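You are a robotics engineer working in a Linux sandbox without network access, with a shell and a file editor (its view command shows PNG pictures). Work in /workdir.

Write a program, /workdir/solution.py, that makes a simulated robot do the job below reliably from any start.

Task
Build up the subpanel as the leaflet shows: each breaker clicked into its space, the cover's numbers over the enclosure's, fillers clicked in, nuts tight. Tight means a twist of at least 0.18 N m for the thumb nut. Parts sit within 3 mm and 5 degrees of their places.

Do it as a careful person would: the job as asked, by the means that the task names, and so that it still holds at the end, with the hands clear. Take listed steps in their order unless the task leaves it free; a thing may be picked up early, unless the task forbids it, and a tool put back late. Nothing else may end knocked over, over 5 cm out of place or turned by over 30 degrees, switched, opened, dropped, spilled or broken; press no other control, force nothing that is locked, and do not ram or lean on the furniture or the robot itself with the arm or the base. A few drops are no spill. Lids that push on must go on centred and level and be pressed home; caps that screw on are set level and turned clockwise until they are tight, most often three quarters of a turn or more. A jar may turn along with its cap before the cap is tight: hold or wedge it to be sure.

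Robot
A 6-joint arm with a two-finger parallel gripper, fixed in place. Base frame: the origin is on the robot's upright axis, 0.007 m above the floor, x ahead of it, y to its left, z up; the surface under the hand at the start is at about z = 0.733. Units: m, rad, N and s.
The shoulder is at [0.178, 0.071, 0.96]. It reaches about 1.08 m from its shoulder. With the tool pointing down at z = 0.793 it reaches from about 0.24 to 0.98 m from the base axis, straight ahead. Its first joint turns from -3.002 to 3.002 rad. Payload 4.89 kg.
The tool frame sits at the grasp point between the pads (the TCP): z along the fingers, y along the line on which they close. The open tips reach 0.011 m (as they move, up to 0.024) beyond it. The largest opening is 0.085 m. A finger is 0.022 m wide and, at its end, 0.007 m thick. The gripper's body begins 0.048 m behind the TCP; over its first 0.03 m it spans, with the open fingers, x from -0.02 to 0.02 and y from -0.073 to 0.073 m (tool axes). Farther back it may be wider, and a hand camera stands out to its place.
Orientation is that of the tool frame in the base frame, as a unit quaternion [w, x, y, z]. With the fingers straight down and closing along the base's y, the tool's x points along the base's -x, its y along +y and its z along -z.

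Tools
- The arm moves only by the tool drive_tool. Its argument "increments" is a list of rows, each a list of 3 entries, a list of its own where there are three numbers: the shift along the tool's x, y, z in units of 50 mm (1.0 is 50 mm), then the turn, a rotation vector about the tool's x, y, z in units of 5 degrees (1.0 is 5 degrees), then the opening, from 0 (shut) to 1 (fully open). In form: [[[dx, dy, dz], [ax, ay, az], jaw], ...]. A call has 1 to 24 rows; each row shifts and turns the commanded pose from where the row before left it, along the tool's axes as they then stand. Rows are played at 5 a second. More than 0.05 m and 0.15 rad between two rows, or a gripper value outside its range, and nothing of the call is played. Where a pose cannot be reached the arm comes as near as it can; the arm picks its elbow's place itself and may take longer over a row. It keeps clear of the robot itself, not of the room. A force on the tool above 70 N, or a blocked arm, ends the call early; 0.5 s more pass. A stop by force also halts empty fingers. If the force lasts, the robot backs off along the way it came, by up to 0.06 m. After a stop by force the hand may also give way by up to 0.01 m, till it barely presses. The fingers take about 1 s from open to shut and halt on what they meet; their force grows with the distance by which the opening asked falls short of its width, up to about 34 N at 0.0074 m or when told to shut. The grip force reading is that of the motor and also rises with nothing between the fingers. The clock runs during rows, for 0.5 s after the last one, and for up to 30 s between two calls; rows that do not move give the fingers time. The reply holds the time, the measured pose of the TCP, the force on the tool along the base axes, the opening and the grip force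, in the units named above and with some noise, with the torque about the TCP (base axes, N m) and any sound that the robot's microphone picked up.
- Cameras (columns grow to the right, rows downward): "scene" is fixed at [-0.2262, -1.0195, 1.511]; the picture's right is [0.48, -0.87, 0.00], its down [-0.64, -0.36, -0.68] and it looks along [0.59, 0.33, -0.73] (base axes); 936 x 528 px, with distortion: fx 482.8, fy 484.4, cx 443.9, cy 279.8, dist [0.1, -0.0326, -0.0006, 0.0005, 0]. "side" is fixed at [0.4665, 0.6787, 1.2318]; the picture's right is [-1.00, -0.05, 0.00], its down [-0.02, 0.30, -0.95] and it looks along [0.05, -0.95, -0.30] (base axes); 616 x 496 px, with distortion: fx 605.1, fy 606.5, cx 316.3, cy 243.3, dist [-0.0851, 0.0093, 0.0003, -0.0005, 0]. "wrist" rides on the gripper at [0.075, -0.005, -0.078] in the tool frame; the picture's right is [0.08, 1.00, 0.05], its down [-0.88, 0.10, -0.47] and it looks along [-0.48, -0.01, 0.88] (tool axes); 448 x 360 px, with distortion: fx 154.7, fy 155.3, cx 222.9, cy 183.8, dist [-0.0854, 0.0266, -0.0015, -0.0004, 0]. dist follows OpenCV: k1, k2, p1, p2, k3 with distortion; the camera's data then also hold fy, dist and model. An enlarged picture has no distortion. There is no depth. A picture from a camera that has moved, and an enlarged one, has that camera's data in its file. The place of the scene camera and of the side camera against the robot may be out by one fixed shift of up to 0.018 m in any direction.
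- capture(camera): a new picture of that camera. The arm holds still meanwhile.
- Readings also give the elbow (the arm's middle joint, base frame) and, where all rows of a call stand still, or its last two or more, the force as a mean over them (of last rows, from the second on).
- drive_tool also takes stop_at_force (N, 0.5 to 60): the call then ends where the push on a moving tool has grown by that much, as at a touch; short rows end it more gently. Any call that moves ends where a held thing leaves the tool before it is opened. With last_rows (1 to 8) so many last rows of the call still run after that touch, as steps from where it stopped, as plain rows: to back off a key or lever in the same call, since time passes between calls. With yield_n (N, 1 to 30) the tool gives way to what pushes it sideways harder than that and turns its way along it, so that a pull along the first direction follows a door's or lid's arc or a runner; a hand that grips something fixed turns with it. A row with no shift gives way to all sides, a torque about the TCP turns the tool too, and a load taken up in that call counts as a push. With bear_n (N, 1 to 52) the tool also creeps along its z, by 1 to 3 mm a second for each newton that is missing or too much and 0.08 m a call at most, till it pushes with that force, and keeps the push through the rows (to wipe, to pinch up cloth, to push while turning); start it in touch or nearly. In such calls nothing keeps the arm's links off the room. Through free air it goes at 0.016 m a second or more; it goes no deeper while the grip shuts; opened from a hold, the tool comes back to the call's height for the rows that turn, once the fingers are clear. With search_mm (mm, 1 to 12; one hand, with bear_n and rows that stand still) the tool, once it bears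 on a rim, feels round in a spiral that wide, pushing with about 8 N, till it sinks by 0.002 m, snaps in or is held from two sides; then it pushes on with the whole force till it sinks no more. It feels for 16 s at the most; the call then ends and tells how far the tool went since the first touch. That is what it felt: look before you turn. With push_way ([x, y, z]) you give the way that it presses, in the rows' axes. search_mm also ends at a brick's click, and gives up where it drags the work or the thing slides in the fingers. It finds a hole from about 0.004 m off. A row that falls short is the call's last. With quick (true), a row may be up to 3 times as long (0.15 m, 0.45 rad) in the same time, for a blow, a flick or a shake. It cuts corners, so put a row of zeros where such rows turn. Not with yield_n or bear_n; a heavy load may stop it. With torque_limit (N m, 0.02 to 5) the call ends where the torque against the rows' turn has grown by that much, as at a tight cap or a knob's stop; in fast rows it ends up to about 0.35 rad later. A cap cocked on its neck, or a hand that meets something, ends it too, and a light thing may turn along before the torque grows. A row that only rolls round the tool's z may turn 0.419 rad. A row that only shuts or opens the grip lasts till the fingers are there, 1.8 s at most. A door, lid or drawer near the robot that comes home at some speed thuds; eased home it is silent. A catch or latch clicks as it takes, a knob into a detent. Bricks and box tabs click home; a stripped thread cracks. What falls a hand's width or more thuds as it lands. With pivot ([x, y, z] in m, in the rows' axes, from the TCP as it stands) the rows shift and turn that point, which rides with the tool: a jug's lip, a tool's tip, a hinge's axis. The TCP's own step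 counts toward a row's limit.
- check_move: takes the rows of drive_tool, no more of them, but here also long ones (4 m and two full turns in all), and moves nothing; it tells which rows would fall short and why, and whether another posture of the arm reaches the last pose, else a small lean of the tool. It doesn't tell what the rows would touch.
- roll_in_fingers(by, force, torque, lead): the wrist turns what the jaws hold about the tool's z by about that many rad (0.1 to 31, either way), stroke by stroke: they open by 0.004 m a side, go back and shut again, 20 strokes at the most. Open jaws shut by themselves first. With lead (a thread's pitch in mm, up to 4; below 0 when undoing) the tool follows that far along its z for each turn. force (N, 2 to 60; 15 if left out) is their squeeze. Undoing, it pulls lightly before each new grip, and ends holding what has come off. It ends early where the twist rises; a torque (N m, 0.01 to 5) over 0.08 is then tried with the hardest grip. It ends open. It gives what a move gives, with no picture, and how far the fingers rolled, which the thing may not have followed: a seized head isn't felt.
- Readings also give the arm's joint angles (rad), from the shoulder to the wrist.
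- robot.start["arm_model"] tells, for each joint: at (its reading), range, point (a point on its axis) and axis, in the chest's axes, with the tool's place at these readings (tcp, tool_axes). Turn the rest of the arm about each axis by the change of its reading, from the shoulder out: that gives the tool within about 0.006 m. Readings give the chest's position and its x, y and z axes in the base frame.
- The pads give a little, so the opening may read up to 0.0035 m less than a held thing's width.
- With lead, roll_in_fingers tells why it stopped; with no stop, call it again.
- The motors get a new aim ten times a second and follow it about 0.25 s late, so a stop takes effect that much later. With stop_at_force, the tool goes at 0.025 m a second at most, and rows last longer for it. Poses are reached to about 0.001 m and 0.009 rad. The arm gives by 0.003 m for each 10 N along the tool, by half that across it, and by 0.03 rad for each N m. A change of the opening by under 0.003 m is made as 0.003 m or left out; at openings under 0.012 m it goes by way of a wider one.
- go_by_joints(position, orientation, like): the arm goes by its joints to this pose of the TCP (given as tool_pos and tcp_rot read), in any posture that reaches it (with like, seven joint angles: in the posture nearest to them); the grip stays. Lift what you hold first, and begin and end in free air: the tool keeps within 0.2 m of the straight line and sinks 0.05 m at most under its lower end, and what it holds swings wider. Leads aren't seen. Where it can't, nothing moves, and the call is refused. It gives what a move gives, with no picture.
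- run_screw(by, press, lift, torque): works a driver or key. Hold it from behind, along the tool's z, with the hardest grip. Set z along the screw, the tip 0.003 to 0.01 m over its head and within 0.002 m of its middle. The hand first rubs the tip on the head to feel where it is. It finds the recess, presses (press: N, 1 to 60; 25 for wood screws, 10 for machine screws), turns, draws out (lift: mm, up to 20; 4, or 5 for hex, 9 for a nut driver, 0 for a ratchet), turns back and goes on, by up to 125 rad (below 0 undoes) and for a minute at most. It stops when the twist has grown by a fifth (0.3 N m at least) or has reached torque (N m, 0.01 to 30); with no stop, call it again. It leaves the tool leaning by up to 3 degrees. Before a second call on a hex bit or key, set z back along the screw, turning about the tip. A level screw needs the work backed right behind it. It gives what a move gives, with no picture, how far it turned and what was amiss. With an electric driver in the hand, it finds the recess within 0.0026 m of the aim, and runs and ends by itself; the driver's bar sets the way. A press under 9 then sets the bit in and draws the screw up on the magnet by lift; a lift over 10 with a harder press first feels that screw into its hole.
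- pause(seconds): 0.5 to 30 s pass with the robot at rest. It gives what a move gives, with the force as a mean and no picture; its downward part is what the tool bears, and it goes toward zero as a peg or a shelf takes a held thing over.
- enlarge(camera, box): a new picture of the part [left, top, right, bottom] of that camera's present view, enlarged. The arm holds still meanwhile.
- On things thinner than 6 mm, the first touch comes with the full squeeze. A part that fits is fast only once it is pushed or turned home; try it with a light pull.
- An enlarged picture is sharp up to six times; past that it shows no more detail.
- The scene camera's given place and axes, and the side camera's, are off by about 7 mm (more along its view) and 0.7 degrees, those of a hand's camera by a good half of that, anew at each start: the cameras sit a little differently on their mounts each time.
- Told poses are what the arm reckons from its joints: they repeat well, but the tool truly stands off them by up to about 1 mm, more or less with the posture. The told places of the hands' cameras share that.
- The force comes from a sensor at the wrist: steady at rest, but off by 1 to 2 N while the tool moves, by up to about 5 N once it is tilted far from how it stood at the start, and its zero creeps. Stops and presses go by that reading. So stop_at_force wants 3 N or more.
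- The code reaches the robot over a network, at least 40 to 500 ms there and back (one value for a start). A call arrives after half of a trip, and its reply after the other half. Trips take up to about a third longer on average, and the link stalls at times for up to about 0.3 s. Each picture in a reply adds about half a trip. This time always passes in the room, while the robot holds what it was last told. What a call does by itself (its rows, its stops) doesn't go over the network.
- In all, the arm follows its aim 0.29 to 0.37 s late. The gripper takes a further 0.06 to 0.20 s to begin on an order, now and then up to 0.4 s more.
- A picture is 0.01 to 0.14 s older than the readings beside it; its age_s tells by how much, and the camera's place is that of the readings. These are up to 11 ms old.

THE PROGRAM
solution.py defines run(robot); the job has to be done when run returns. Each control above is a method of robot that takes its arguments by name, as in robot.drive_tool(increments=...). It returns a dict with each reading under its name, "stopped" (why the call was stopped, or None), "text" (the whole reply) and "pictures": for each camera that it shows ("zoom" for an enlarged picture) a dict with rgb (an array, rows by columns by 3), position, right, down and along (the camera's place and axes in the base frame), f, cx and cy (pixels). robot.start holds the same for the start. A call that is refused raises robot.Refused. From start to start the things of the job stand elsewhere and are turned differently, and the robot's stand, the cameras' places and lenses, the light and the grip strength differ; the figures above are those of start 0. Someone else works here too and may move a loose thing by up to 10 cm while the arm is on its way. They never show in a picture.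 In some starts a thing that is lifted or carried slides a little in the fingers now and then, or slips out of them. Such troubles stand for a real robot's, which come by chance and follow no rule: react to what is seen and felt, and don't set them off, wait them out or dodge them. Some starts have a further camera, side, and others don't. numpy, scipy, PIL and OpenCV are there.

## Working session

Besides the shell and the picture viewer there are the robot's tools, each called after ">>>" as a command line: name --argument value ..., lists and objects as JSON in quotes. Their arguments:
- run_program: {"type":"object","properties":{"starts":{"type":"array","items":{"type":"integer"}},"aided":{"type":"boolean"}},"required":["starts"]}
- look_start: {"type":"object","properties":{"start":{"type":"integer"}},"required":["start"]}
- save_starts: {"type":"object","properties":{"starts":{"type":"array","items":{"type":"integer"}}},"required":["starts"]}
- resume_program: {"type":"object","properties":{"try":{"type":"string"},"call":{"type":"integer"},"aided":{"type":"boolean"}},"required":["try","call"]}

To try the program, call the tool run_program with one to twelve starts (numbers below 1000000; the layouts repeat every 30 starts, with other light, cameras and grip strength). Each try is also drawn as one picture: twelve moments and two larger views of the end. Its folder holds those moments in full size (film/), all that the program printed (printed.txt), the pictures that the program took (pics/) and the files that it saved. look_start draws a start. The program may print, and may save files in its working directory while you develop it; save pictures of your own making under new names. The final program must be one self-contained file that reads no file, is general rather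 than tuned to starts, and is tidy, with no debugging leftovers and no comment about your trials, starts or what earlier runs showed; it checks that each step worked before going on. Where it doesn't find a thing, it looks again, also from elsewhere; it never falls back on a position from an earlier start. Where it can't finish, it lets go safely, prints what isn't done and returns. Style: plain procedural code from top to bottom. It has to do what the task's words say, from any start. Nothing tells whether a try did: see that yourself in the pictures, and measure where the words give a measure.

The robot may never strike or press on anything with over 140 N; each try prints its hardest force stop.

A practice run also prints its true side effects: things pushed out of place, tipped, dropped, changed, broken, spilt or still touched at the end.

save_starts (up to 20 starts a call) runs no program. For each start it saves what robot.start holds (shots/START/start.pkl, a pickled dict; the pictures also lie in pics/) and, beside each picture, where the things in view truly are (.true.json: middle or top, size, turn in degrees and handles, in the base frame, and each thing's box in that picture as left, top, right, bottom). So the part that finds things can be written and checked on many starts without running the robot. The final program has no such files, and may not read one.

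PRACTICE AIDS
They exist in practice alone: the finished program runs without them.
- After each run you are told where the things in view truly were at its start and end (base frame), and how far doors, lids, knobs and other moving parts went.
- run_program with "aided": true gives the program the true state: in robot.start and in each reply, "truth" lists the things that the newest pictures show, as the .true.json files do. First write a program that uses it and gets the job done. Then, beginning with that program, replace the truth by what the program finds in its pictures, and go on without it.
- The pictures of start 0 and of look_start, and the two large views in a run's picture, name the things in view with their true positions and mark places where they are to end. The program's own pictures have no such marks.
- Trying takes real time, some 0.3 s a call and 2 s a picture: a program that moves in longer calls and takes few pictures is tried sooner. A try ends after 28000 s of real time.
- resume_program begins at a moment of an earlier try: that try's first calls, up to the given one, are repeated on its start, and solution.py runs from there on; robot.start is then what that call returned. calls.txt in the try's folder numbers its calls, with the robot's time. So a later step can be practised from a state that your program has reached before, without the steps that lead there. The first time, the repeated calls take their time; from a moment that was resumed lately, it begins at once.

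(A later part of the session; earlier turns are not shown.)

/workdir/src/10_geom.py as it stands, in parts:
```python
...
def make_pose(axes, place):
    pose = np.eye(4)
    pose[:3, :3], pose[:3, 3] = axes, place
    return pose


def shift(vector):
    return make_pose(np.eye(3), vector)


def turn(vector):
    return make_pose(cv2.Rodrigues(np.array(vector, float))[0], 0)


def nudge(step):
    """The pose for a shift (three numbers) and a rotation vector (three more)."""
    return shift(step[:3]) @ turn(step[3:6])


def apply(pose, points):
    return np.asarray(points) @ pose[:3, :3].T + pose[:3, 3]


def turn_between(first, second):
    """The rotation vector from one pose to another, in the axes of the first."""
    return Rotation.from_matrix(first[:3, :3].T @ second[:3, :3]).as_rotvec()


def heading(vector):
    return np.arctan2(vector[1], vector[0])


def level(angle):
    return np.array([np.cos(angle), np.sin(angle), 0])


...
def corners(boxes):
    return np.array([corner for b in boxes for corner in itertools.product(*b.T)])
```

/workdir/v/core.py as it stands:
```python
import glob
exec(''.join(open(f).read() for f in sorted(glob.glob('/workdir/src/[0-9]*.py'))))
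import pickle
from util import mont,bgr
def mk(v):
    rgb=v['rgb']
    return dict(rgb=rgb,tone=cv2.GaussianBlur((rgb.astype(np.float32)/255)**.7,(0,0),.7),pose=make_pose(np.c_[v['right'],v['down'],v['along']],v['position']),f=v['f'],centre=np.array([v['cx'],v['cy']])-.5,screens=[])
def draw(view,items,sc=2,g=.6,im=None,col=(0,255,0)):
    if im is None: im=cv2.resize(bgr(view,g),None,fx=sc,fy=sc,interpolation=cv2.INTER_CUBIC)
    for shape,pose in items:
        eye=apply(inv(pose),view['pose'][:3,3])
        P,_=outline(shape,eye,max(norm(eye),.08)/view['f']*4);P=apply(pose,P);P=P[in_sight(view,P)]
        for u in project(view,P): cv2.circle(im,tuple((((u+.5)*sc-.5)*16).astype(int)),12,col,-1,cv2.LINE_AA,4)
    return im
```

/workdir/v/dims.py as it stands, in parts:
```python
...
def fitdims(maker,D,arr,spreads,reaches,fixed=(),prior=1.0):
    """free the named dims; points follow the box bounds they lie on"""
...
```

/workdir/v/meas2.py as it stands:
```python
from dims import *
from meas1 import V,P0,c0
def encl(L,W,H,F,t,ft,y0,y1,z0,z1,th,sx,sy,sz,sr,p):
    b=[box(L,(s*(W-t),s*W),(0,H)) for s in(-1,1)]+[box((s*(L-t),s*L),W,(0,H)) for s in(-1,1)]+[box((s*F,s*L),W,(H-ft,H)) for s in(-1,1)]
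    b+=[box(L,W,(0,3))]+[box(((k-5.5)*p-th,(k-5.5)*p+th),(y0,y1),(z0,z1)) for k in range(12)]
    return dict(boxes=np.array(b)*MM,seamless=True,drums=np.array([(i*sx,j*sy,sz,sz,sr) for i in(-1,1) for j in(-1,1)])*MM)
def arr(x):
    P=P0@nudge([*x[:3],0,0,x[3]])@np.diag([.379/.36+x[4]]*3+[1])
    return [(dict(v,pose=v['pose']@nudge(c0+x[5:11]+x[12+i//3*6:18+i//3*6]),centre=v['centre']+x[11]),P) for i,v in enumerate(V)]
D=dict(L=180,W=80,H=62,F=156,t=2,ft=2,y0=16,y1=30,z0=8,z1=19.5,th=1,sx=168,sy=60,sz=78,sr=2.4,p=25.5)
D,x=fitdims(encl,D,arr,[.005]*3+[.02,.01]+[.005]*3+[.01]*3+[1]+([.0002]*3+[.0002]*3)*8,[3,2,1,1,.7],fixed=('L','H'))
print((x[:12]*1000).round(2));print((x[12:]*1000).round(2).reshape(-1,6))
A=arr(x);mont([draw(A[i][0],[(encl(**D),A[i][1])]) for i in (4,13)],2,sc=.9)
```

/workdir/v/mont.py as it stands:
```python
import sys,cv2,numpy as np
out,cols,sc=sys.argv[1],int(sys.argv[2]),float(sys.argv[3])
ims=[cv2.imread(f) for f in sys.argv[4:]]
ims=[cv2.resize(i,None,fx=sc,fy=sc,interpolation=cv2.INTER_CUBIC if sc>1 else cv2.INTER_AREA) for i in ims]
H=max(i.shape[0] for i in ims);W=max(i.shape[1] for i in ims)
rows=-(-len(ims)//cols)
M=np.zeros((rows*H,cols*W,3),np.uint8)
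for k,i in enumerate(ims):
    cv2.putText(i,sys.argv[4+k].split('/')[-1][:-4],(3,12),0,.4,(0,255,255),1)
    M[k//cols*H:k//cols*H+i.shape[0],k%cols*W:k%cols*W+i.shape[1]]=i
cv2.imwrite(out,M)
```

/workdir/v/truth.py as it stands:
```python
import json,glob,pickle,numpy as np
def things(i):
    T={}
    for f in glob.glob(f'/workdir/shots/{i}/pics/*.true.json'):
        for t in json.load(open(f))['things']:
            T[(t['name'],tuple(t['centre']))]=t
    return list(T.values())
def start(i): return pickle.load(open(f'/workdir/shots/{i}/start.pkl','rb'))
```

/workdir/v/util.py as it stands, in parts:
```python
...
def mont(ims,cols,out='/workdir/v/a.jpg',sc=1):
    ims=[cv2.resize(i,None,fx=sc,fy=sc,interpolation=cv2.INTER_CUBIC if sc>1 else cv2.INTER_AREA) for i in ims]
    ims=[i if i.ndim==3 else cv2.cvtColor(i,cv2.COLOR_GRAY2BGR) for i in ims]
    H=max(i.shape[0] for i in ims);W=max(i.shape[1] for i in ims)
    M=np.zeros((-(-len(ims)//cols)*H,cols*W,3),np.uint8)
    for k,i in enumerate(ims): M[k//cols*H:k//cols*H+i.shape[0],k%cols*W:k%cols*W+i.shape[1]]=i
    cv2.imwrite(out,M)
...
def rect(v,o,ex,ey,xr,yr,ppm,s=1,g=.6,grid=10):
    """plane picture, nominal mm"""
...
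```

View /workdir/v/a.jpg

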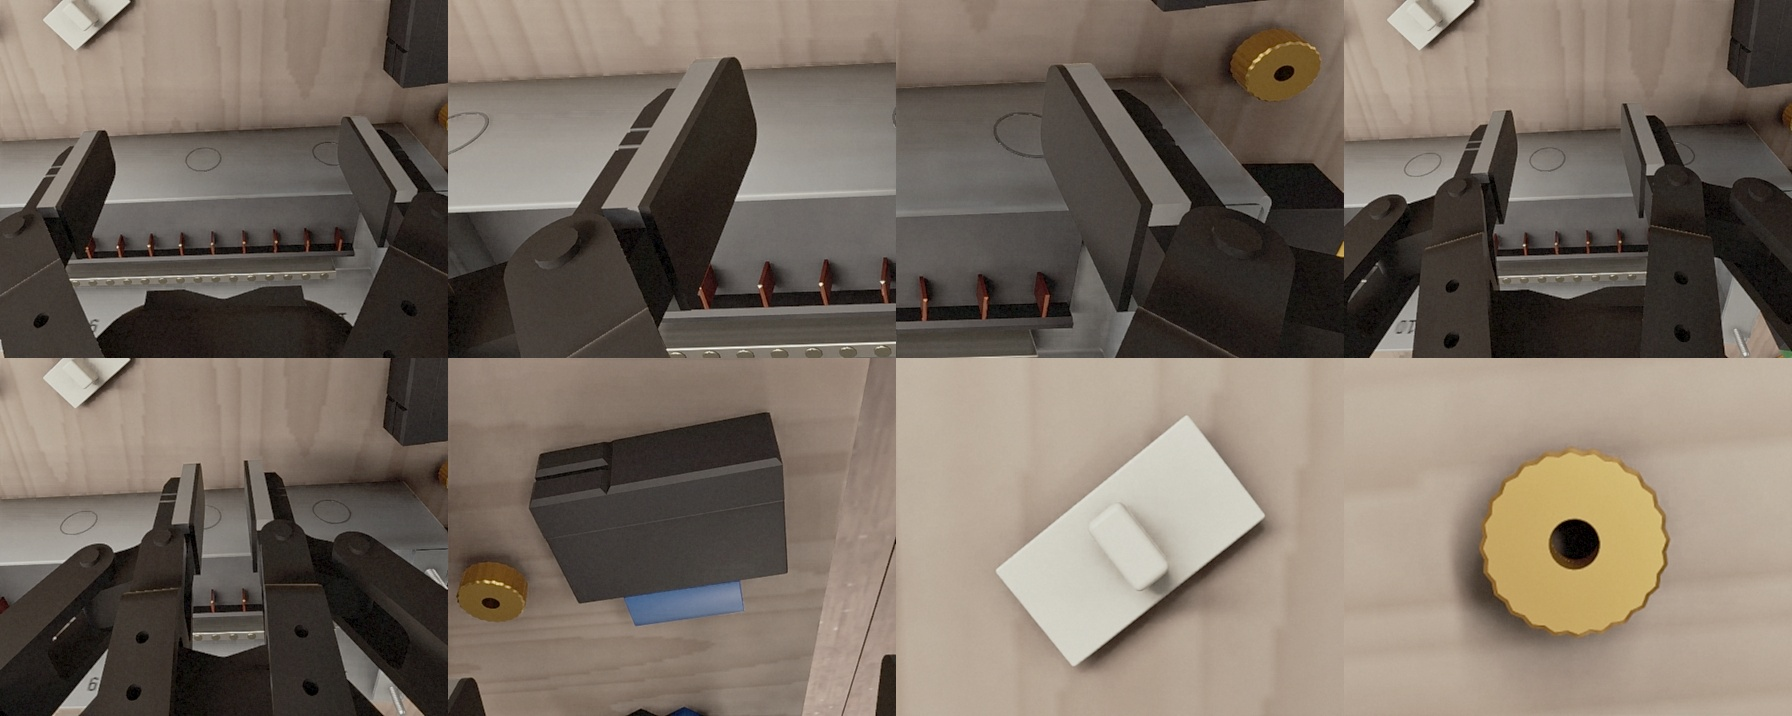

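```bash
cd /workdir/v; export OMP_NUM_THREADS=1
sed -i 's/\[.02,.01\]+/[.02,.00003]+/; s/^A=arr.*/np.save("cal4.npy",c0+x[5:11])/; s/fixed=(.L.,.H.)/fixed=("L",)/' meas2.py; python3 meas2.py
cat > meas3.py <<'E'
from dims import *
from util import rect
c0=np.load('cal4.npy');s=.379/.36
raw=pickle.load(open('/workdir/runs/006_start4/views.pkl','rb'))
V=[mk(v) for v in raw]
for v in V:v['pose']=v['pose']@nudge(c0)
def old(v):return dict(rgb=v['rgb'],at=v['pose'][:3,3],axes=v['pose'][:3,:3],f=v['f'],c=v['centre'])
if __name__=='__main__':
    ims=[]
    def R(i,c,yaw,z,xr,yr,ppm,grid=10):
        ims.append(rect(old(V[i]),np.array([*c,.735+z*s*MM]),level(yaw*DEG),level(yaw*DEG+np.pi/2),xr,yr,ppm,s,grid=grid))
    R(8,(.341,.242),-2,24.6,(-45,45),(-45,45),5)
    R(13,(.45,.045),68,6,(-30,30),(-30,30),7.5,5)
    R(13,(.45,.045),68,20,(-30,30),(-30,30),7.5,5)
    R(17,(.491,-.019),0,14,(-15,15),(-15,15),15,5)
    a=np.hstack(ims);ims=[]
    R(26,(.764,-.193),35,1.5,(-190,-70),(-90,90),4.5)
    R(27,(.764,-.193),35,1.5,(-70,70),(-90,90),4.5)
    R(27,(.764,-.193),35,24,(-70,70),(-90,90),4.5)
    cv2.imwrite('a.jpg',np.vstack([a,np.hstack(ims)[:,:1800]]))
E
python3 meas3.py
```

```text
{'L': 180, 'W': 79.98, 'H': 60.96, 'F': 156.08, 't': 2.59, 'ft': 2.11, 'y0': 16.06, 'y1': 30.05, 'z0': 6.96, 'z1': 17.99, 'th': 0.35, 'sx': 167.22, 'sy': 60.19, 'sz': 77.56, 'sr': 2.01, 'p': 25.46} [0.25 0.48]
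[-3.300e-01  6.400e-01  4.800e-01 -8.570e+00 -0.000e+00 -3.000e-02
  3.300e-01 -2.300e-01  1.300e-01 -6.300e-01  1.750e+00  7.023e+01]
[[-0.27  0.33 -0.31 -0.05 -0.14 -0.19]
 [ 0.19 -0.    0.46 -0.01  0.13 -0.02]
 [-0.17 -0.1   0.56 -0.06  0.02  0.12]
 [-0.05  0.34 -0.28 -0.2  -0.12  0.15]
 [-0.09 -0.   -0.29  0.04 -0.1  -0.18]
 [-0.27 -0.02 -0.72  0.08 -0.14  0.04]
 [ 0.12  0.06  0.27 -0.11  0.19  0.05]
 [ 0.54 -0.6   0.31  0.32  0.17  0.02]]
```

View /workdir/v/a.jpg

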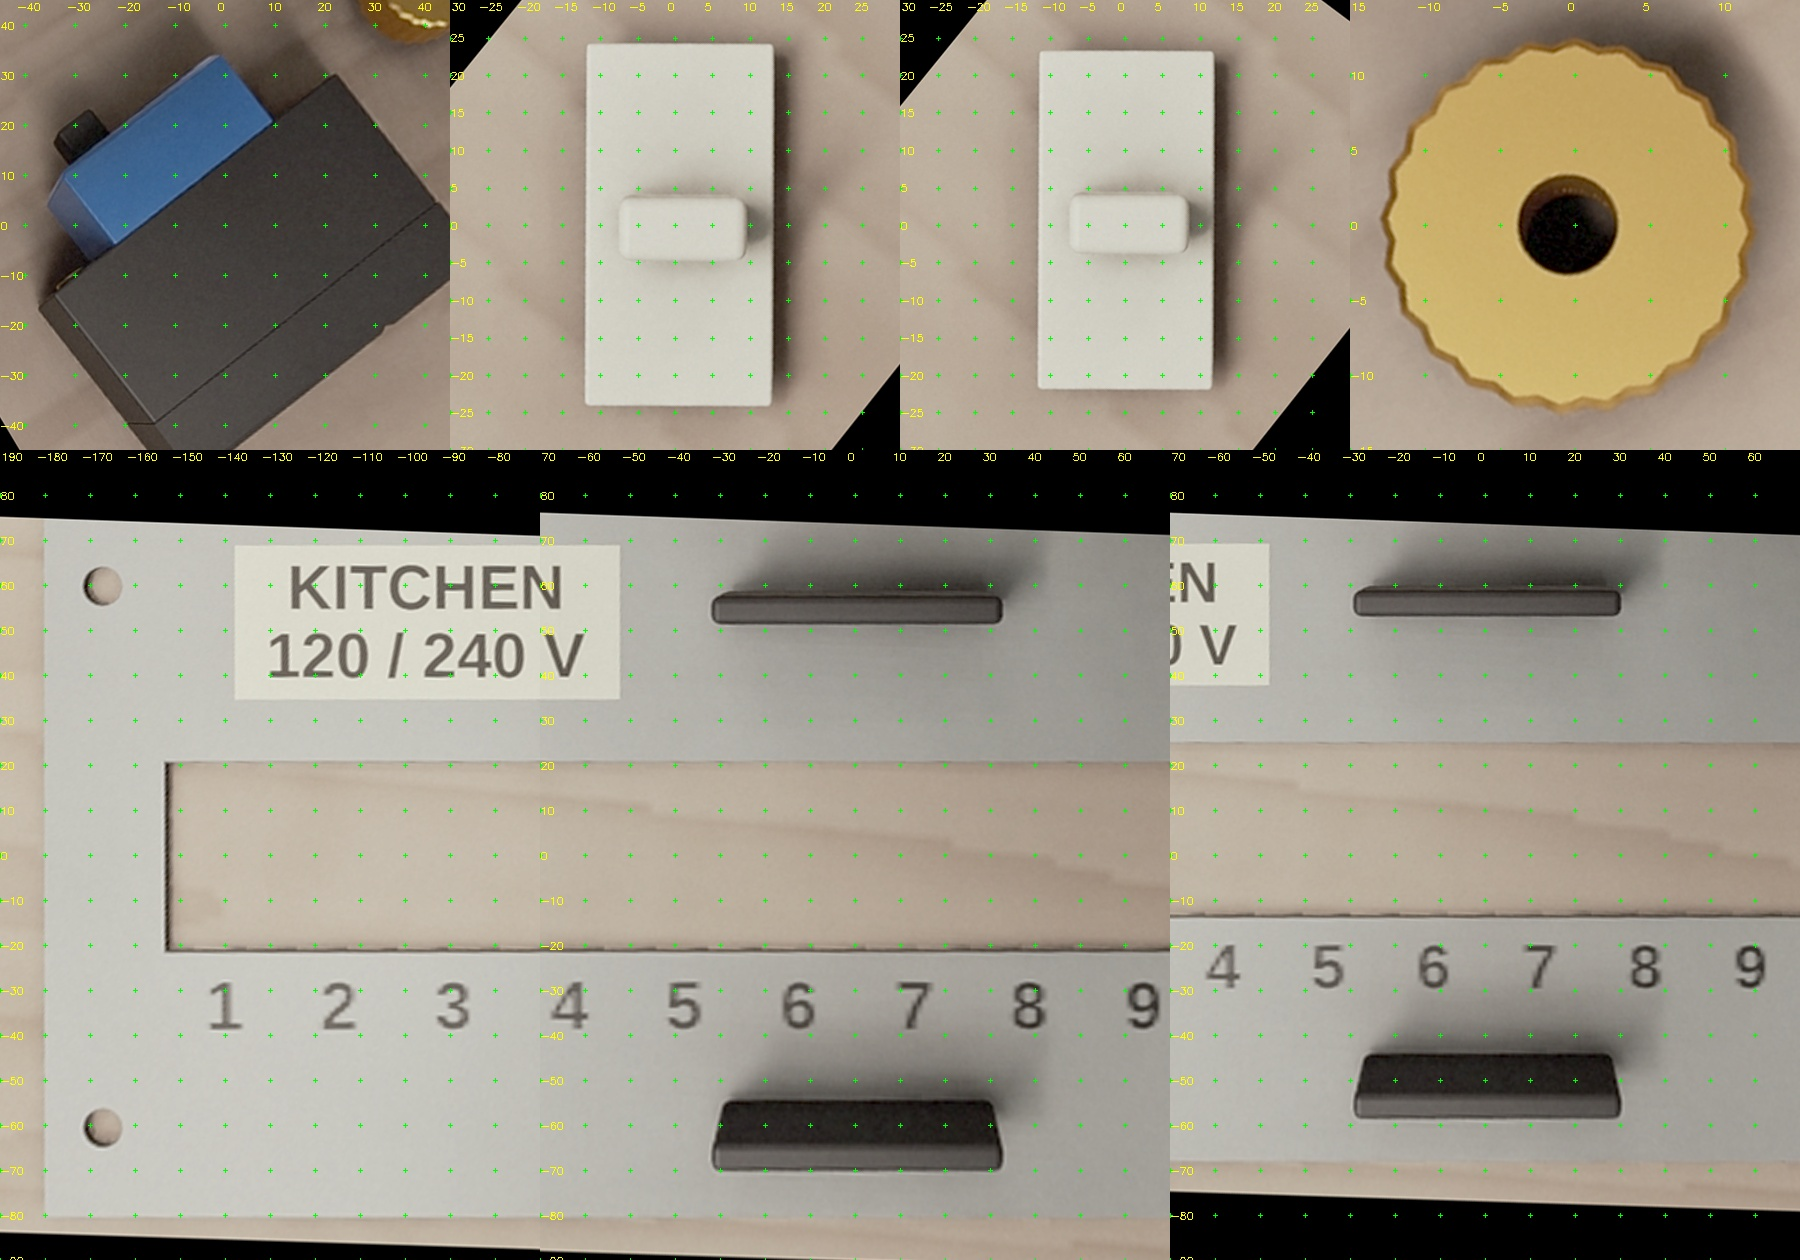

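```bash
cd /workdir/v; export OMP_NUM_THREADS=1; cat > meas4.py <<'E'
from meas3 import *
Sc=np.diag([s]*3+[1])
def go(maker,D,P0,idx,fixed=(),reach=[3,2,1,1,.5]):
    def arr(x):
        P=shift([x[0],x[1],x[3]])@shift(P0[:3,3])@turn(x[2]*Z)@make_pose(P0[:3,:3],0)@Sc
        return [(dict(V[i],pose=shift(x[4+3*k:7+3*k])@V[i]['pose']),P) for k,i in enumerate(idx)]
    D,x=fitdims(maker,D,arr,[.004,.004,.05,.0003]+[.0003]*3*len(idx),reach,fixed)
    print((x*1000).round(2))
    return [draw(v,[(maker(**D),P)],sc=1) for v,P in arr(x)]
def brk(w,l,h,hw,hl,hh,tw,t0,t1,th): return dict(boxes=np.array([box(w,l,(0,h)),box(hw,hl,(h,hh)),box(tw,(t0,t1),(hh,th))])*MM)
up=level(126*DEG);yy=level(36*DEG);P=make_pose(np.c_[np.cross(yy,up),yy,up],np.array([.341,.242,.735+12.5*s*MM])-up*36.5*s*MM)
ims=go(brk,dict(w=12.5,l=36,h=50,hw=12.3,hl=20,hh=66,tw=4,t0=-14,t1=-6,th=73),P,[8,9,10,11])[:2]
def fil(w,l,z0,z1,tw,tl,h): return dict(boxes=np.array([box(w,l,(z0,z1)),box(tw,tl,(z1,h))])*MM,seamless=True)
ims+=go(fil,dict(w=12.4,l=24,z0=4,z1=6,tw=8,tl=4,h=20),shift([.45,.045,.735])@turn(68*DEG*Z),[13,14,15])[1:]
def nut(r,z0,z1,h): return dict(boxes=np.zeros((0,2,3)),drums=np.array([(0,0,z0,z1,r),(0,0,z1,z1,h)])*MM)
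ims+=go(nut,dict(r=12,z0=4,z1=14,h=3.3),shift([.491,-.019,.735]),[17,18,19])[1:2]
def cov(L,W,t,wl,ww,hl,h0,h1,hh,hx,hy,hr):
    b=[box(L,(q*ww,q*W),(0,t)) for q in(-1,1)]+[box((q*wl,q*L),W,(0,t)) for q in(-1,1)]+[box(hl,(q*h0,q*h1),(t,hh)) for q in(-1,1)]
    return dict(boxes=np.array(b)*MM,seamless=True,drums=np.array([(i*hx,j*hy,t,t,hr) for i in(-1,1) for j in(-1,1)])*MM)
ims+=go(cov,dict(L=180,W=80,t=2,wl=154,ww=21,hl=30,h0=53,h1=59,hh=24,hx=167,hy=60,hr=4.5),shift([.764,-.193,.735])@turn(35*DEG*Z),range(21,33),reach=[2,1,1])[-2:-1]
# fingers
def toolpose(i): return make_pose(raw[i]['R'],raw[i]['p'])
Hs=[inv(toolpose(i))@V[i]['pose'] for i in range(len(V)) if raw[i]['name']=='wrist']
H=make_pose(Rotation.from_matrix([h[:3,:3] for h in Hs]).mean().as_matrix(),np.mean([h[:3,3] for h in Hs],0))
def fing(x0,x1,ya,yb,t,z0,z1): return dict(boxes=np.array([box((x0,x1),(ya,ya+t),(z0,z1)),box((x0,x1),(yb,yb-t),(z0,z1))])*MM)
D=dict(x0=-11,x1=11,ya=42.65,yb=-42.65,t=4.5,z0=-26.5,z1=11)
for i in(1,2): ims.append(draw(dict(V[i],pose=H),[(fing(**D),np.eye(4))],sc=1))
mont(ims,4)
E
python3 meas4.py
```

```text
{'w': 11.81, 'l': 36.05, 'h': 46.74, 'hw': 11.81, 'hl': 20.1, 'hh': 64.7, 'tw': 3.86, 't0': -12.7, 't1': -4.32, 'th': 72.63} [0.23 0.45]
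[-0.15  0.31  1.84  0.35 -0.16 -0.08 -0.24 -0.1  -0.46 -0.12 -0.    0.38
  0.19  0.26  0.16 -0.17]
{'w': 12.41, 'l': 24.02, 'z0': 5.33, 'z1': 6.99, 'tw': 7.6, 'tl': 3.65, 'h': 19.82} [0.11 0.24]
[-0.14  0.51 -4.88 -0.   -0.21 -0.02  0.03  0.17  0.18  0.05  0.05 -0.16
 -0.08]
{'r': 11.73, 'z0': 4.52, 'z1': 14.55, 'h': 3.3} [0.38 0.67]
[-0.22 -0.13 -0.    0.    0.25 -0.15  0.08 -0.17 -0.11  0.11 -0.08  0.26
 -0.19]
{'L': 180.89, 'W': 80.11, 't': 0.34, 'wl': 154.31, 'ww': 21.38, 'hl': 29.33, 'h0': 53.61, 'h1': 58.91, 'hh': 21.57, 'hx': 167.89, 'hy': 60.26, 'hr': 4.23} [0.11 0.25]
[ 0.87 -0.02  0.05  1.15 -0.08 -0.23  0.03 -0.2  -0.37 -0.01 -0.08 -0.33
 -0.24  0.19 -0.13 -0.25  0.07  0.04 -0.02  0.19 -0.02  0.15  0.12  0.08
  0.33  0.18 -0.03  0.2  -0.3   0.33 -0.4  -0.26  0.31 -0.2   0.03  0.32
 -0.43  0.12  0.02 -0.3 ]
```

View /workdir/v/a.jpg

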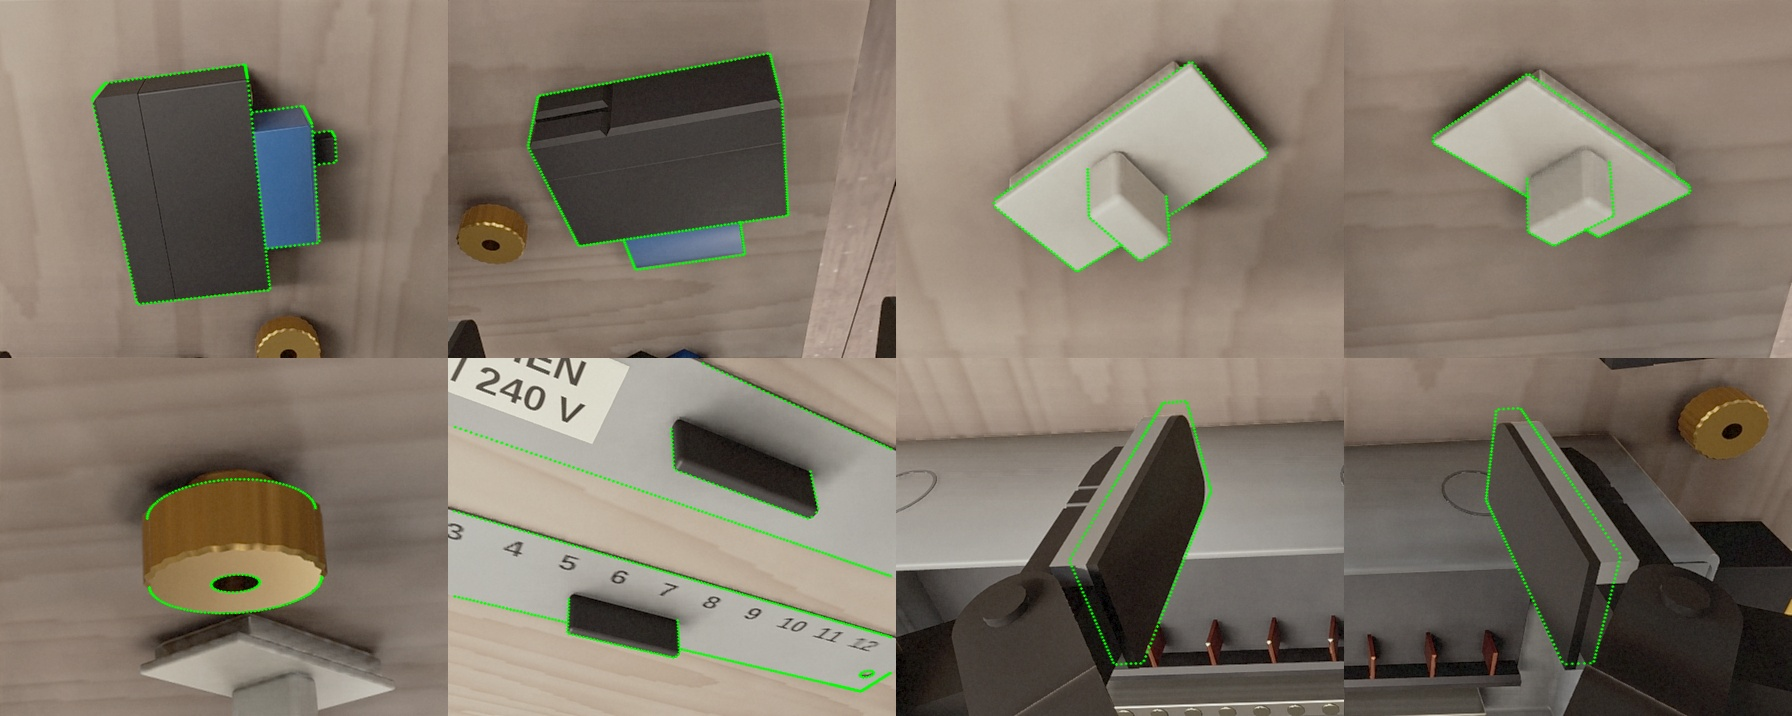

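```bash
cd /workdir
cat > src/15_shapes.py <<'E'


# ---------------------------------------------------------------- the parts (mm, scaled to the size seen)

PITCH = 25.4            # from one space to the next
SPACES = 12
PAN = 6.5               # height on which the breakers seat
RIM = 61.5              # height on which the cover lies
STUD_TOP = 78.0
STUDS = [(-167.2, -60.2), (167.2, 60.2), (167.2, -60.2), (-167.2, 60.2)]
SHEET = 1.8             # the cover's thickness
SHOULDER, HEAD = 47.0, 65.0
POLES = {"red": 1, "blue": 1, "yellow": 1, "green": 2}
SIDES = (-1, 1)


def space_x(index):
    return (index - (SPACES - 1) / 2) * PITCH


def half_width(colour):
    return POLES[colour] * PITCH / 2 - 0.6


def make_shapes(unit):
    """Each kind of part as boxes and upright drums (x, y, bottom, top, radius), with its origin at its foot."""
    shapes = {colour: dict(boxes=[box(half_width(colour), 36, (0, SHOULDER)),
                                  box(half_width(colour), 20, (SHOULDER, HEAD)),
                                  box(toggle, (-12.6, -4.4), (HEAD, 73))])
              for colour, toggle in (("red", 4), ("blue", 4), ("yellow", 6), ("green", 18))}
    walls = ([box(180, (77.7 * s, 80 * s), (0, RIM)) for s in SIDES]
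             + [box((177.7 * s, 180 * s), 80, (0, RIM)) for s in SIDES]
             + [box((156.1 * s, 180 * s), 80, (RIM - 2.1, RIM)) for s in SIDES] + [box(180, 80, (0, 3))])
    stabs = [box((space_x(k) - 0.7, space_x(k) + 0.7), (16, 30), (7.4, 18.5)) for k in range(SPACES)]
    shapes["enclosure"] = dict(boxes=walls + stabs, drums=[(x, y, STUD_TOP, STUD_TOP, 2.1) for x, y in STUDS],
                               seamless=True)
    shapes["cover"] = dict(boxes=[box(180, (21.2 * s, 80 * s), (0, SHEET)) for s in SIDES]
                           + [box((153.8 * s, 180 * s), 80, (0, SHEET)) for s in SIDES]
                           + [box(29.5, (53.2 * s, 58.8 * s), (SHEET, 23.3)) for s in SIDES],
                           drums=[(x, y, SHEET, SHEET, 4.3) for x, y in STUDS], seamless=True)
    shapes["filler"] = dict(boxes=[box(12.4, 24, (5.2, 7)), box(7.7, 3.7, (7, 19.9)), box(11.5, 20.3, (0, 5.2))],
                            seamless=True)
    shapes["nut"] = dict(boxes=[box(11, 11, (0, 14.3))], drawn=0,
                         drums=[(0, 0, 4.4, 14.3, 11.9), (0, 0, 14.3, 14.3, 3.3)])
    return {kind: {**shape, **{key: np.array(shape[key]) * unit for key in ("boxes", "drums") if key in shape}}
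            for kind, shape in shapes.items()}
E
cat > src/20_arm.py <<'E'


# ---------------------------------------------------------------- the arm and the hand

OPEN = 0.085
FINGER = 0.011          # half a finger's width


def measure_arm(start):
    """The first joint's place and the links' lengths, from the robot's own model."""
    model = start["arm_model"]
    points, axes = np.array(model["point"]), np.array(model["axis"])
    upper, fore = (norm(np.cross(points[j] - points[i], axes[1])) for i, j in ((1, 3), (3, 4)))
    return dict(base=points[0] + start["chest position"], upper=upper, fore=fore, aside=(points[5] - points[0]) @ axes[1],
                wrist=abs((points[6] - points[5]) @ axes[5]), hand=(model["tcp"] - points[5]) @ axes[6],
                reach=upper + fore - 4 * MM, roll=model["range"][6][1] - 0.06)


def posture_of(arm, tool):
    """The base's swing, the wrist's distance and height, and the three wrist angles for a tool pose."""
    centre = tool[:3, 3] - arm["hand"] * tool[:3, 2] - arm["base"]
    swing = heading(centre) - np.arcsin(min(arm["aside"] / norm(centre[:2]), 1))
    ahead, left = level(swing), level(swing + np.pi / 2)
    pitch = np.arctan2(tool[:3, 2] @ ahead, -tool[2, 2])
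    link = np.cos(pitch) * ahead + np.sin(pitch) * Z
    wrist = centre - arm["wrist"] * link
    return np.array([swing, wrist @ ahead, wrist[2], pitch, np.arcsin(np.clip(tool[:3, 2] @ left, -1, 1)),
                     np.arctan2(tool[:3, 1] @ link, -tool[:3, 0] @ link)])


def tool_at(arm, posture):
    swing, distance, height, pitch, sideways, roll = posture
    return (shift(arm["base"]) @ turn(swing * Z) @ shift([distance, arm["aside"], height]) @ turn(-pitch * Y)
            @ shift(arm["wrist"] * X) @ turn(sideways * X) @ turn(np.pi * Y) @ turn(roll * Z) @ shift(arm["hand"] * Z))


def spare_reach(arm, tool):
    """How much farther the arm could stretch; below zero where it can't take this pose."""
    posture = posture_of(arm, tool)
    if abs(posture[5]) > arm["roll"] or posture[1] < 0.2:
        return -1.0
    return arm["reach"] - norm(posture[1:3])


def hand_pose(place, facing, lean=0.0):
    """Fingers down, with the camera looking along the heading given and the fingers leaning that way."""
    return shift(place) @ turn(facing * Z) @ turn((np.pi - lean) * Y)


def tip_reach(gap):
    """How far the fingertips stand beyond the TCP; they swing on links 57.5 mm long."""
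    return np.sqrt(0.0575 ** 2 - (gap / 2 - 0.0055) ** 2) - 0.0333


def hand_boxes(gap):
    """What the hand hides from its camera."""
    half, tip = gap / 2 / MM, tip_reach(gap) / MM
    return np.array([box(12.5, (s * (half - 1), s * (half + 9)), (tip - 40, tip + 1)) for s in SIDES]
                    + [box(21, (s * (half - 1), s * (half + 33)), (-60, tip - 36)) for s in SIDES]
                    + [box(22, 76, (-80, -47))]) * MM


def hand_balls(cell, gap):
    """The hand as balls (x, y, z, radius) in the tool frame."""
    half, tip = gap / 2 / MM, tip_reach(gap) / MM
    balls = [(x, s * (half + y), tip - back, 0) for s in SIDES for x in (-11, 0, 11) for y in (0, 7.5)
             for back in (0, 6, 13, 21, 30)]
    balls += [(x, s * y, z, radius) for s in SIDES for wide, y, z, radius in (
        (12, half + 8, tip - 44, 8), (7, half + 17, tip - 47, 8), (7, half + 25, tip - 51, 8),
        (7, half / 2 + 43, tip / 2 - 64, 9), (7, 60, -80, 11), (11, half / 2 + 10, -55, 10), (10, 0, -62, 13),
        (10, 30, -85, 17)) for x in (-wide, wide)]
    balls += [(-45, y, z, 16) for y in (-9, 9) for z in (-98, -120)] + [(0, 0, z, 42) for z in (-125, -160, -195)]
    return np.vstack([np.array(balls) * MM, np.r_[apply(cell["mount"], -0.015 * Z), 0.025]])


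def arm_balls(arm, tool):
    """The wrist and the forearm as balls in the base frame."""
    swing, distance, height = posture_of(arm, tool)[:3]
    centre = tool[:3, 3] - arm["hand"] * tool[:3, 2]
    end = arm["base"] + distance * level(swing) + height * Z
    corner = end + arm["aside"] * level(swing + np.pi / 2)
    stretch = np.hypot(distance, height)
    bend = (stretch ** 2 + arm["upper"] ** 2 - arm["fore"] ** 2) / (2 * stretch * arm["upper"])
    rise = np.arctan2(height, distance) + np.arccos(np.clip(bend, -1, 1))
    elbow = arm["base"] + arm["upper"] * (np.cos(rise) * level(swing) + np.sin(rise) * Z)
    places = [centre, (centre + corner) / 2, corner, (corner + end) / 2, *np.linspace(end, elbow, 7)]
    return np.c_[places, [0.062, 0.048] * 2 + [0.062] + [0.052] * 5 + [0.08]]
E
cat > src/40_move.py <<'E'


# ---------------------------------------------------------------- moving

def take_reading(cell, reply):
    w, x, y, z = reply["tcp_rot"]
    cell["tool"] = make_pose(Rotation.from_quat([x, y, z, w]).as_matrix(), reply["tool_pos"])
    cell["reading"] = reply
    return reply


def drive(cell, poses, step=0.045, swing=0.14, **options):
    """Drive the commanded pose through these poses in straight lines, and return the last reply."""
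    rows, before = [], cell["aim"]
    for pose in poses:
        way, twist = pose[:3, 3] - before[:3, 3], turn_between(before, pose)
        count = int(max(1, np.ceil(norm(way) / step), np.ceil(norm(twist) / swing)))
        for k in range(count):
            axes = (before @ turn(twist * k / count))[:3, :3]
            rows.append([(way @ axes / count / 0.05).tolist(), (twist / count / (5 * DEG)).tolist(), cell["gap"] / OPEN])
        before = pose
    for first in range(0, len(rows), 24):
        reply = take_reading(cell, cell["robot"].drive_tool(increments=rows[first:first + 24], **options))
        if reply["stopped"]:
            break
    cell["aim"] = cell["tool"] if reply["stopped"] or "bear_n" in options else before
    return reply


def set_gap(cell, gap):
    cell["gap"] = float(np.clip(gap, 0, OPEN))
    return drive(cell, [cell["aim"]])


def swing_path(arm, first, last):
    """Tool poses on the way from one to another, all in reach and within the wrist's range."""
    begin, end = posture_of(arm, first), posture_of(arm, last)
    shares = np.linspace(0, 1, 9)
    rough = [tool_at(arm, begin + share * (end - begin)) for share in shares]
    count = max(max(norm(b[:3, 3] - a[:3, 3]) / 0.041, norm(turn_between(a, b)) / 0.135) for a, b in zip(rough, rough[1:]))
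    path = []
    for share in np.linspace(0, 1, int(8 * count) + 2)[1:]:
        posture = begin + share * (end - begin)
        posture[2] += (1 - share) * first[2, 3] + share * last[2, 3] - tool_at(arm, posture)[2, 3]
        posture[1] = min(posture[1], np.sqrt(arm["reach"] ** 2 - posture[2] ** 2))
        path.append(tool_at(arm, posture))
    return path
E
cat > src/45_cam.py <<'E'


# ---------------------------------------------------------------- taking pictures

def camera_pose(picture):
    axes = np.c_[picture["right"], picture["down"], picture["along"]]
    return make_pose(Rotation.from_matrix(axes).as_matrix(), picture["position"])


def look(cell, points):
    """A wrist picture, enlarged to the part of the view in which these points lie."""
    lens = cell["robot"].start["pictures"]["wrist"]
    size = np.array(lens["rgb"].shape[1::-1])
    seen = apply(inv(cell["tool"] @ cell["mount"]), points)
    flat = np.clip(seen[:, :2] / np.maximum(seen[:, 2:], 1e-3), -1.6, 1.6)
    square = np.minimum((flat ** 2).sum(1, keepdims=True), 2)
    k1, k2 = lens.get("dist", (0, 0))[:2]
    pixels = np.clip(lens["f"] * flat * (1 + k1 * square + k2 * square ** 2) + [lens["cx"], lens["cy"]], 0, size)
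    half = size / 2 * np.clip((np.ptp(pixels, axis=0) / size).max(), 1 / 6, 1)
    middle = np.clip((pixels.min(0) + pixels.max(0)) / 2, half, size - half)
    area = np.r_[middle - half, middle + half].round().astype(int).tolist()
    picture = cell["robot"].enlarge(camera="wrist", box=area)["pictures"]["zoom"]
    return make_view(cell, picture)


def make_view(cell, picture):
    told = camera_pose(picture)
    pose = told @ cell["correction"]
    colours = cv2.GaussianBlur(picture["rgb"].astype(np.float32) / 255, (0, 0), 0.7)
    return dict(told=told, pose=pose, f=picture["f"], centre=np.array([picture["cx"], picture["cy"]]) - 0.5,
                colours=colours, tone=colours ** 0.7,
                screens=[(pose @ inv(cell["mount"]), hand_boxes(cell["reading"]["finger_gap"]))])
E
cat > src/90_run.py <<'E'


# ---------------------------------------------------------------- the job

def set_up(robot):
    """All that the program knows, in one dictionary."""
    cell = dict(robot=robot, arm=measure_arm(robot.start), correction=np.eye(4), gap=OPEN, things=[], held=None)
    take_reading(cell, robot.start)
    cell["aim"] = cell["tool"]
    cell["mount"] = inv(cell["tool"]) @ camera_pose(robot.start["pictures"]["wrist"])
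    return cell
E
cat > build.sh <<'E'
#!/bin/bash
# build.sh [dev files...]
cd /workdir; cat src/[0-9]*.py "$@" > solution.py; python3 -m py_compile solution.py
E
chmod +x build.sh; mkdir -p dev; cat > dev/collect.py <<'E'

import pickle
LOG=[]
_mv=make_view
def make_view(cell,picture):
    LOG.append(dict(picture=picture,tool=cell['tool'],gap=cell['reading']['finger_gap'],tag=cell.get('tag')))
    return _mv(cell,picture)
def run(robot):
    cell=set_up(robot);arm=cell['arm']
    def go(p):
        r=drive(cell,swing_path(arm,cell['aim'],p)+[p])
        print(((cell['tool']-p)[:3,3]*1000).round(1),(turn_between(p,cell['tool'])/DEG).round(2),r['stopped'])
    def pull(p):
        while spare_reach(arm,p)<0.005: p=shift(-0.01*level(heading(p[:3,3]-arm['base'])))@p
        return p
    sc=robot.start['pictures']['scene'];aim=sc['position']+sc['along']*(.74-sc['position'][2])/sc['along'][2]
    az=heading(aim-arm['base'])
    e=[t for t in robot.start['truth'] if 'encl' in t['name']][0];E=np.array(e['centre'])
    print('az',az/DEG,heading(E-arm['base'])/DEG)
    base=arm['base']*[1,1,0]
    def station(az,r):
        c=base+r*level(az)
        p=pull(hand_pose(c+1.1*Z+.05*level(az+np.pi/2),az+np.pi/2,-15*DEG));go(p)
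        look(cell,apply(shift(c+.74*Z)@turn(az*Z),corners([box(.4,.3,0)])))
    cell['tag']='first';station(az,.75)
    az=heading(E-arm['base']);r=norm((E-base)[:2])
    cell['tag']='cal'
    for off,h,f,lean in ((0,.3,90,-15),(0.1,.13,90,0),(-.1,.13,90,0),(-.04,.17,90,25),(0,.2,0,0),(.04,.17,-90,25),(0,.25,-90,-25)):
        go(pull(hand_pose(E+h*Z+off*level(az+np.pi/2),az+f*DEG,lean*DEG)))
        look(cell,apply(shift(E)@turn(e['yaw']*DEG*Z),corners([box(.2,.1,(.02,.03))])))
    cell['tag']='survey'
    for d in (-36,-18,0,18,36,54): station(az+d*DEG,.78)
    print(robot.check_move(increments=[[[0,0,.1],[0,0,0],1]])['text'])
    pickle.dump(dict(log=LOG,start=dict(robot.start)),open('views.pkl','wb'))
E
./build.sh dev/collect.py; cd v; python3 - <<'E'
from core import *
from truth import *
d=start(0);arm=measure_arm(d);print(arm)
T=hand_pose(d['tool_pos'],0);print(posture_of(arm,T),d['joint angles'])
T=hand_pose([.7,.2,.8],1.,.5);print(abs(tool_at(arm,posture_of(arm,T))-T).max(),T[:3,2])
o=[]
for i in range(30):
    sc=start(i)['pictures']['scene'];aim=sc['position']+sc['along']*(.74-sc['position'][2])/sc['along'][2]
    T=things(i);e=[t for t in T if 'encl' in t['name']][0];a=heading(e['centre']-arm['base'])
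    az=[(heading(t['centre']-arm['base'])-a)/DEG for t in T]
    o.append((round((heading(aim-arm['base'])-a)/DEG),round(min(az)),round(max(az))))
print(o)
E
```

```text
{'base': array([ 5.990e-02, -1.000e-04,  9.601e-01]), 'upper': np.float64(0.4249724775794258), 'fore': np.float64(0.39206649523888365), 'aside': np.float64(0.13399500000000003), 'wrist': np.float64(0.09997033999999999), 'hand': np.float64(0.24199976), 'reach': np.float64(0.8130389728183094), 'roll': 2.99433}
[-1.03050462e+00  3.27318415e-01  2.87299760e-01  6.29941378e-17
  1.05020648e-16 -1.03050462e+00] [-1.031, -0.096, 0.0, 2.021, 1.925, 1.571, -1.031]
1.4094470845569948e-16 [ 0.25903472  0.40342268 -0.87758256]
[(-4, -21, 43), (11, -25, 44), (-3, -25, 38), (2, -25, 51), (-10, -32, 56), (12, -19, 52), (0, -26, 53), (5, -26, 43), (12, -21, 44), (1, -34, 36), (-6, -25, 41), (-1, -22, 45), (9, -30, 48), (13, -21, 46), (-1, -21, 41), (-3, -28, 47), (-3, -26, 46), (4, -25, 38), (3, -31, 40), (4, -27, 41), (7, -17, 42), (9, -26, 42), (-4, -31, 43), (8, -24, 40), (4, -17, 42), (6, -28, 41), (-9, -25, 45), (-1, -22, 39), (8, -21, 50), (-9, -26, 51)]
```

>>> run_program --starts '[0,1]' --aided true

```text
start 0: the program ran to its end; ended at 36 s after 29 calls; force stops 0; side effects: none; picture: runs/007_start0/film.png
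truly, at the start (base frame, m): subpanel enclosure middle [0.491, -0.728, 0.774], turned -134.0 degrees; subpanel cover middle [0.235, -0.96, 0.746], turned -52.0 degrees; green breaker middle [0.694, -0.475, 0.759], turned 61.0 degrees; red breaker middle [0.767, -0.535, 0.746], turned -156.0 degrees; red breaker middle [0.857, -0.418, 0.746], turned 112.0 degrees; blue breaker middle [0.734, -0.308, 0.746], turned 113.0 degrees; yellow breaker middle [0.66, -0.178, 0.746], turned 160.0 degrees; yellow breaker middle [0.559, -0.271, 0.746], turned 145.0 degrees; blue breaker middle [0.483, -0.436, 0.746], turned -64.0 degrees; red breaker middle [0.59, -0.537, 0.771], turned 60.0 degrees; blue breaker middle [0.431, -0.542, 0.746], turned 31.0 degrees; filler plate middle [0.175, -0.706, 0.743], turned -112.0 degrees; filler plate middle [0.315, -0.732, 0.743], turned 160.0 degrees; thumb nut middle [0.678, -0.364, 0.74], turned -6.0 degrees; thumb nut middle [0.251, -0.724, 0.74], turned 177.0 degrees; thumb nut middle [0.244, -0.59, 0.74], turned -152.0 degrees
truly, at the end (base frame, m): subpanel enclosure middle [0.491, -0.728, 0.774], turned -134.0 degrees; subpanel cover middle [0.235, -0.96, 0.746], turned -52.0 degrees; green breaker middle [0.694, -0.475, 0.759], turned 61.0 degrees; red breaker middle [0.767, -0.535, 0.746], turned -156.0 degrees; red breaker middle [0.857, -0.418, 0.746], turned 112.0 degrees; blue breaker middle [0.734, -0.308, 0.746], turned 113.0 degrees; yellow breaker middle [0.66, -0.178, 0.746], turned 160.0 degrees; yellow breaker middle [0.559, -0.271, 0.746], turned 145.0 degrees; blue breaker middle [0.483, -0.436, 0.746], turned -64.0 degrees; red breaker middle [0.59, -0.537, 0.771], turned 60.0 degrees; blue breaker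 middle [0.431, -0.542, 0.746], turned 31.0 degrees; filler plate middle [0.175, -0.706, 0.743], turned -112.0 degrees; filler plate middle [0.315, -0.732, 0.743], turned 160.0 degrees; thumb nut middle [0.678, -0.364, 0.74], turned -6.0 degrees; thumb nut middle [0.251, -0.724, 0.74], turned 177.0 degrees; thumb nut middle [0.244, -0.59, 0.74], turned -152.0 degrees
az -63.28435147750108 -59.36379037447598
[ 0.1  0.4 -0.5] [-0.06  0.11  0.12] None
[-0.3 -0.   0.2] [-0.1   0.11  0.08] None
[0.7 0.3 0.6] [-0.14  0.08 -0.11] None
[0.1 0.2 0.9] [-0.14  0.08 -0.11] None
[ 0.5 -0.6  1.1] [0.21 0.26 0.07] None
[ 0.6 -0.4  0.4] [-0.2   0.11 -0.03] None
[ 0.1 -0.2  0.8] [-0.19  0.19 -0.18] None
[ 0.3 -0.2  0.9] [ 0.    0.03 -0.14] None
[ 0.1 -0.2  0.6] [ 0.01 -0.17 -0.05] None
[ 0.6 -0.2  0.3] [ 0.29 -0.06  0.17] None
[0.4 0.5 0.2] [ 0.2  -0.05  0.01] None
[ 0.1  0.8 -0.2] [ 0.35 -0.1  -0.16] None
[-0.3  1.4 -0.8] [0.02 0.01 0.09] None
[-0.8  1.6 -1.6] [0.06 0.46 0.13] None
every row is in reach

start 1: the program ran to its end; ended at 42 s after 29 calls; force stops 0; side effects: none; picture: runs/007_start1/film.png
truly, at the start (base frame, m): subpanel enclosure middle [0.721, -0.267, 0.781], turned -13.0 degrees; subpanel cover middle [0.643, -0.631, 0.753], turned -133.0 degrees; green breaker middle [0.936, 0.079, 0.766], turned -77.0 degrees; red breaker middle [0.707, -0.092, 0.754], turned 110.0 degrees; red breaker middle [0.631, 0.228, 0.754], turned 160.0 degrees; blue breaker middle [0.917, 0.243, 0.754], turned 49.0 degrees; yellow breaker middle [0.564, 0.076, 0.754], turned 45.0 degrees; yellow breaker middle [0.887, -0.115, 0.754], turned -87.0 degrees; blue breaker middle [0.728, 0.129, 0.754], turned 1.0 degrees; red breaker middle [0.622,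 0.007, 0.754], turned 171.0 degrees; blue breaker middle [0.817, 0.123, 0.754], turned -136.0 degrees; filler plate middle [0.498, -0.263, 0.751], turned 166.0 degrees; filler plate middle [0.643, -0.407, 0.751], turned 21.0 degrees; thumb nut middle [0.568, -0.068, 0.748], turned 128.0 degrees; thumb nut middle [0.553, 0.198, 0.748], turned 174.0 degrees; thumb nut middle [0.732, 0.025, 0.748], turned -97.0 degrees
truly, at the end (base frame, m): subpanel enclosure middle [0.721, -0.267, 0.781], turned -13.0 degrees; subpanel cover middle [0.643, -0.631, 0.753], turned -133.0 degrees; green breaker middle [0.936, 0.079, 0.766], turned -77.0 degrees; red breaker middle [0.707, -0.092, 0.754], turned 110.0 degrees; red breaker middle [0.631, 0.228, 0.754], turned 160.0 degrees; blue breaker middle [0.917, 0.243, 0.754], turned 49.0 degrees; yellow breaker middle [0.564, 0.076, 0.754], turned 45.0 degrees; yellow breaker middle [0.887, -0.115, 0.754], turned -87.0 degrees; blue breaker middle [0.728, 0.129, 0.754], turned 1.0 degrees; red breaker middle [0.622, 0.007, 0.754], turned 171.0 degrees; blue breaker middle [0.817, 0.123, 0.754], turned -136.0 degrees; filler plate middle [0.498, -0.263, 0.751], turned 166.0 degrees; filler plate middle [0.643, -0.407, 0.751], turned 21.0 degrees; thumb nut middle [0.568, -0.068, 0.748], turned 128.0 degrees; thumb nut middle [0.553, 0.198, 0.748], turned 174.0 degrees; thumb nut middle [0.732, 0.025, 0.748], turned -97.0 degrees
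az -11.42465921648494 -21.98496786338415
[-0.5 -0.1  0.6] [0.11 0.09 0.13] None
[ 0.  -0.1  0.3] [-0.12  0.01 -0.21] None
[-0.1  0.2  0.3] [0.1  0.06 0.03] None
[-0.4 -0.2  0.4] [0.1  0.06 0.03] None
[-0.2 -0.4  0.2] [0.05 0.22 0.2 ] None
[-0.3 -0.3 -0.1] [0.   0.   0.16] None
[ 0.  -0.3  0.5] [ 0.24  0.09 -0.  ] None
[-0.1 -0.4  0.1] [ 0.08  0.11 -0.1 ] None
[-0.3 -0.3  0.6] [ 0.01 -0.05  0.05] None
[0.1 0.3 0.8] [ 0.14 -0.1   0.06] None
[ 0.3  0.4 -0.3] [-0.02 -0.02  0.22] None
[-0.1  0.4 -0.4] [0.25 0.03 0.22] None
[-0.1  0.3 -0.4] [0.06 0.24 0.26] None
[-0.1 -0.5 -1.1] [-0.02  0.13 -0.05] None
every row is in reach
```

```bash
cd /workdir; ls -l --time-style=full-iso runs/007_start*/views.pkl solution.py; python3 v/mont.py v/a.jpg 5 0.85 runs/007_start0/pics/*zoom.png runs/007_start1/pics/002_zoom.png
```

```text
-rw-r--r-- 1 agent agent 9632617 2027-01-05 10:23:22.243004909 +0000 runs/007_start0/views.pkl
-rw-r--r-- 1 agent agent 9632616 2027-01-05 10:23:25.515005028 +0000 runs/007_start1/views.pkl
-rw-r--r-- 1 agent agent   21458 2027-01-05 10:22:39.523003347 +0000 solution.py
```

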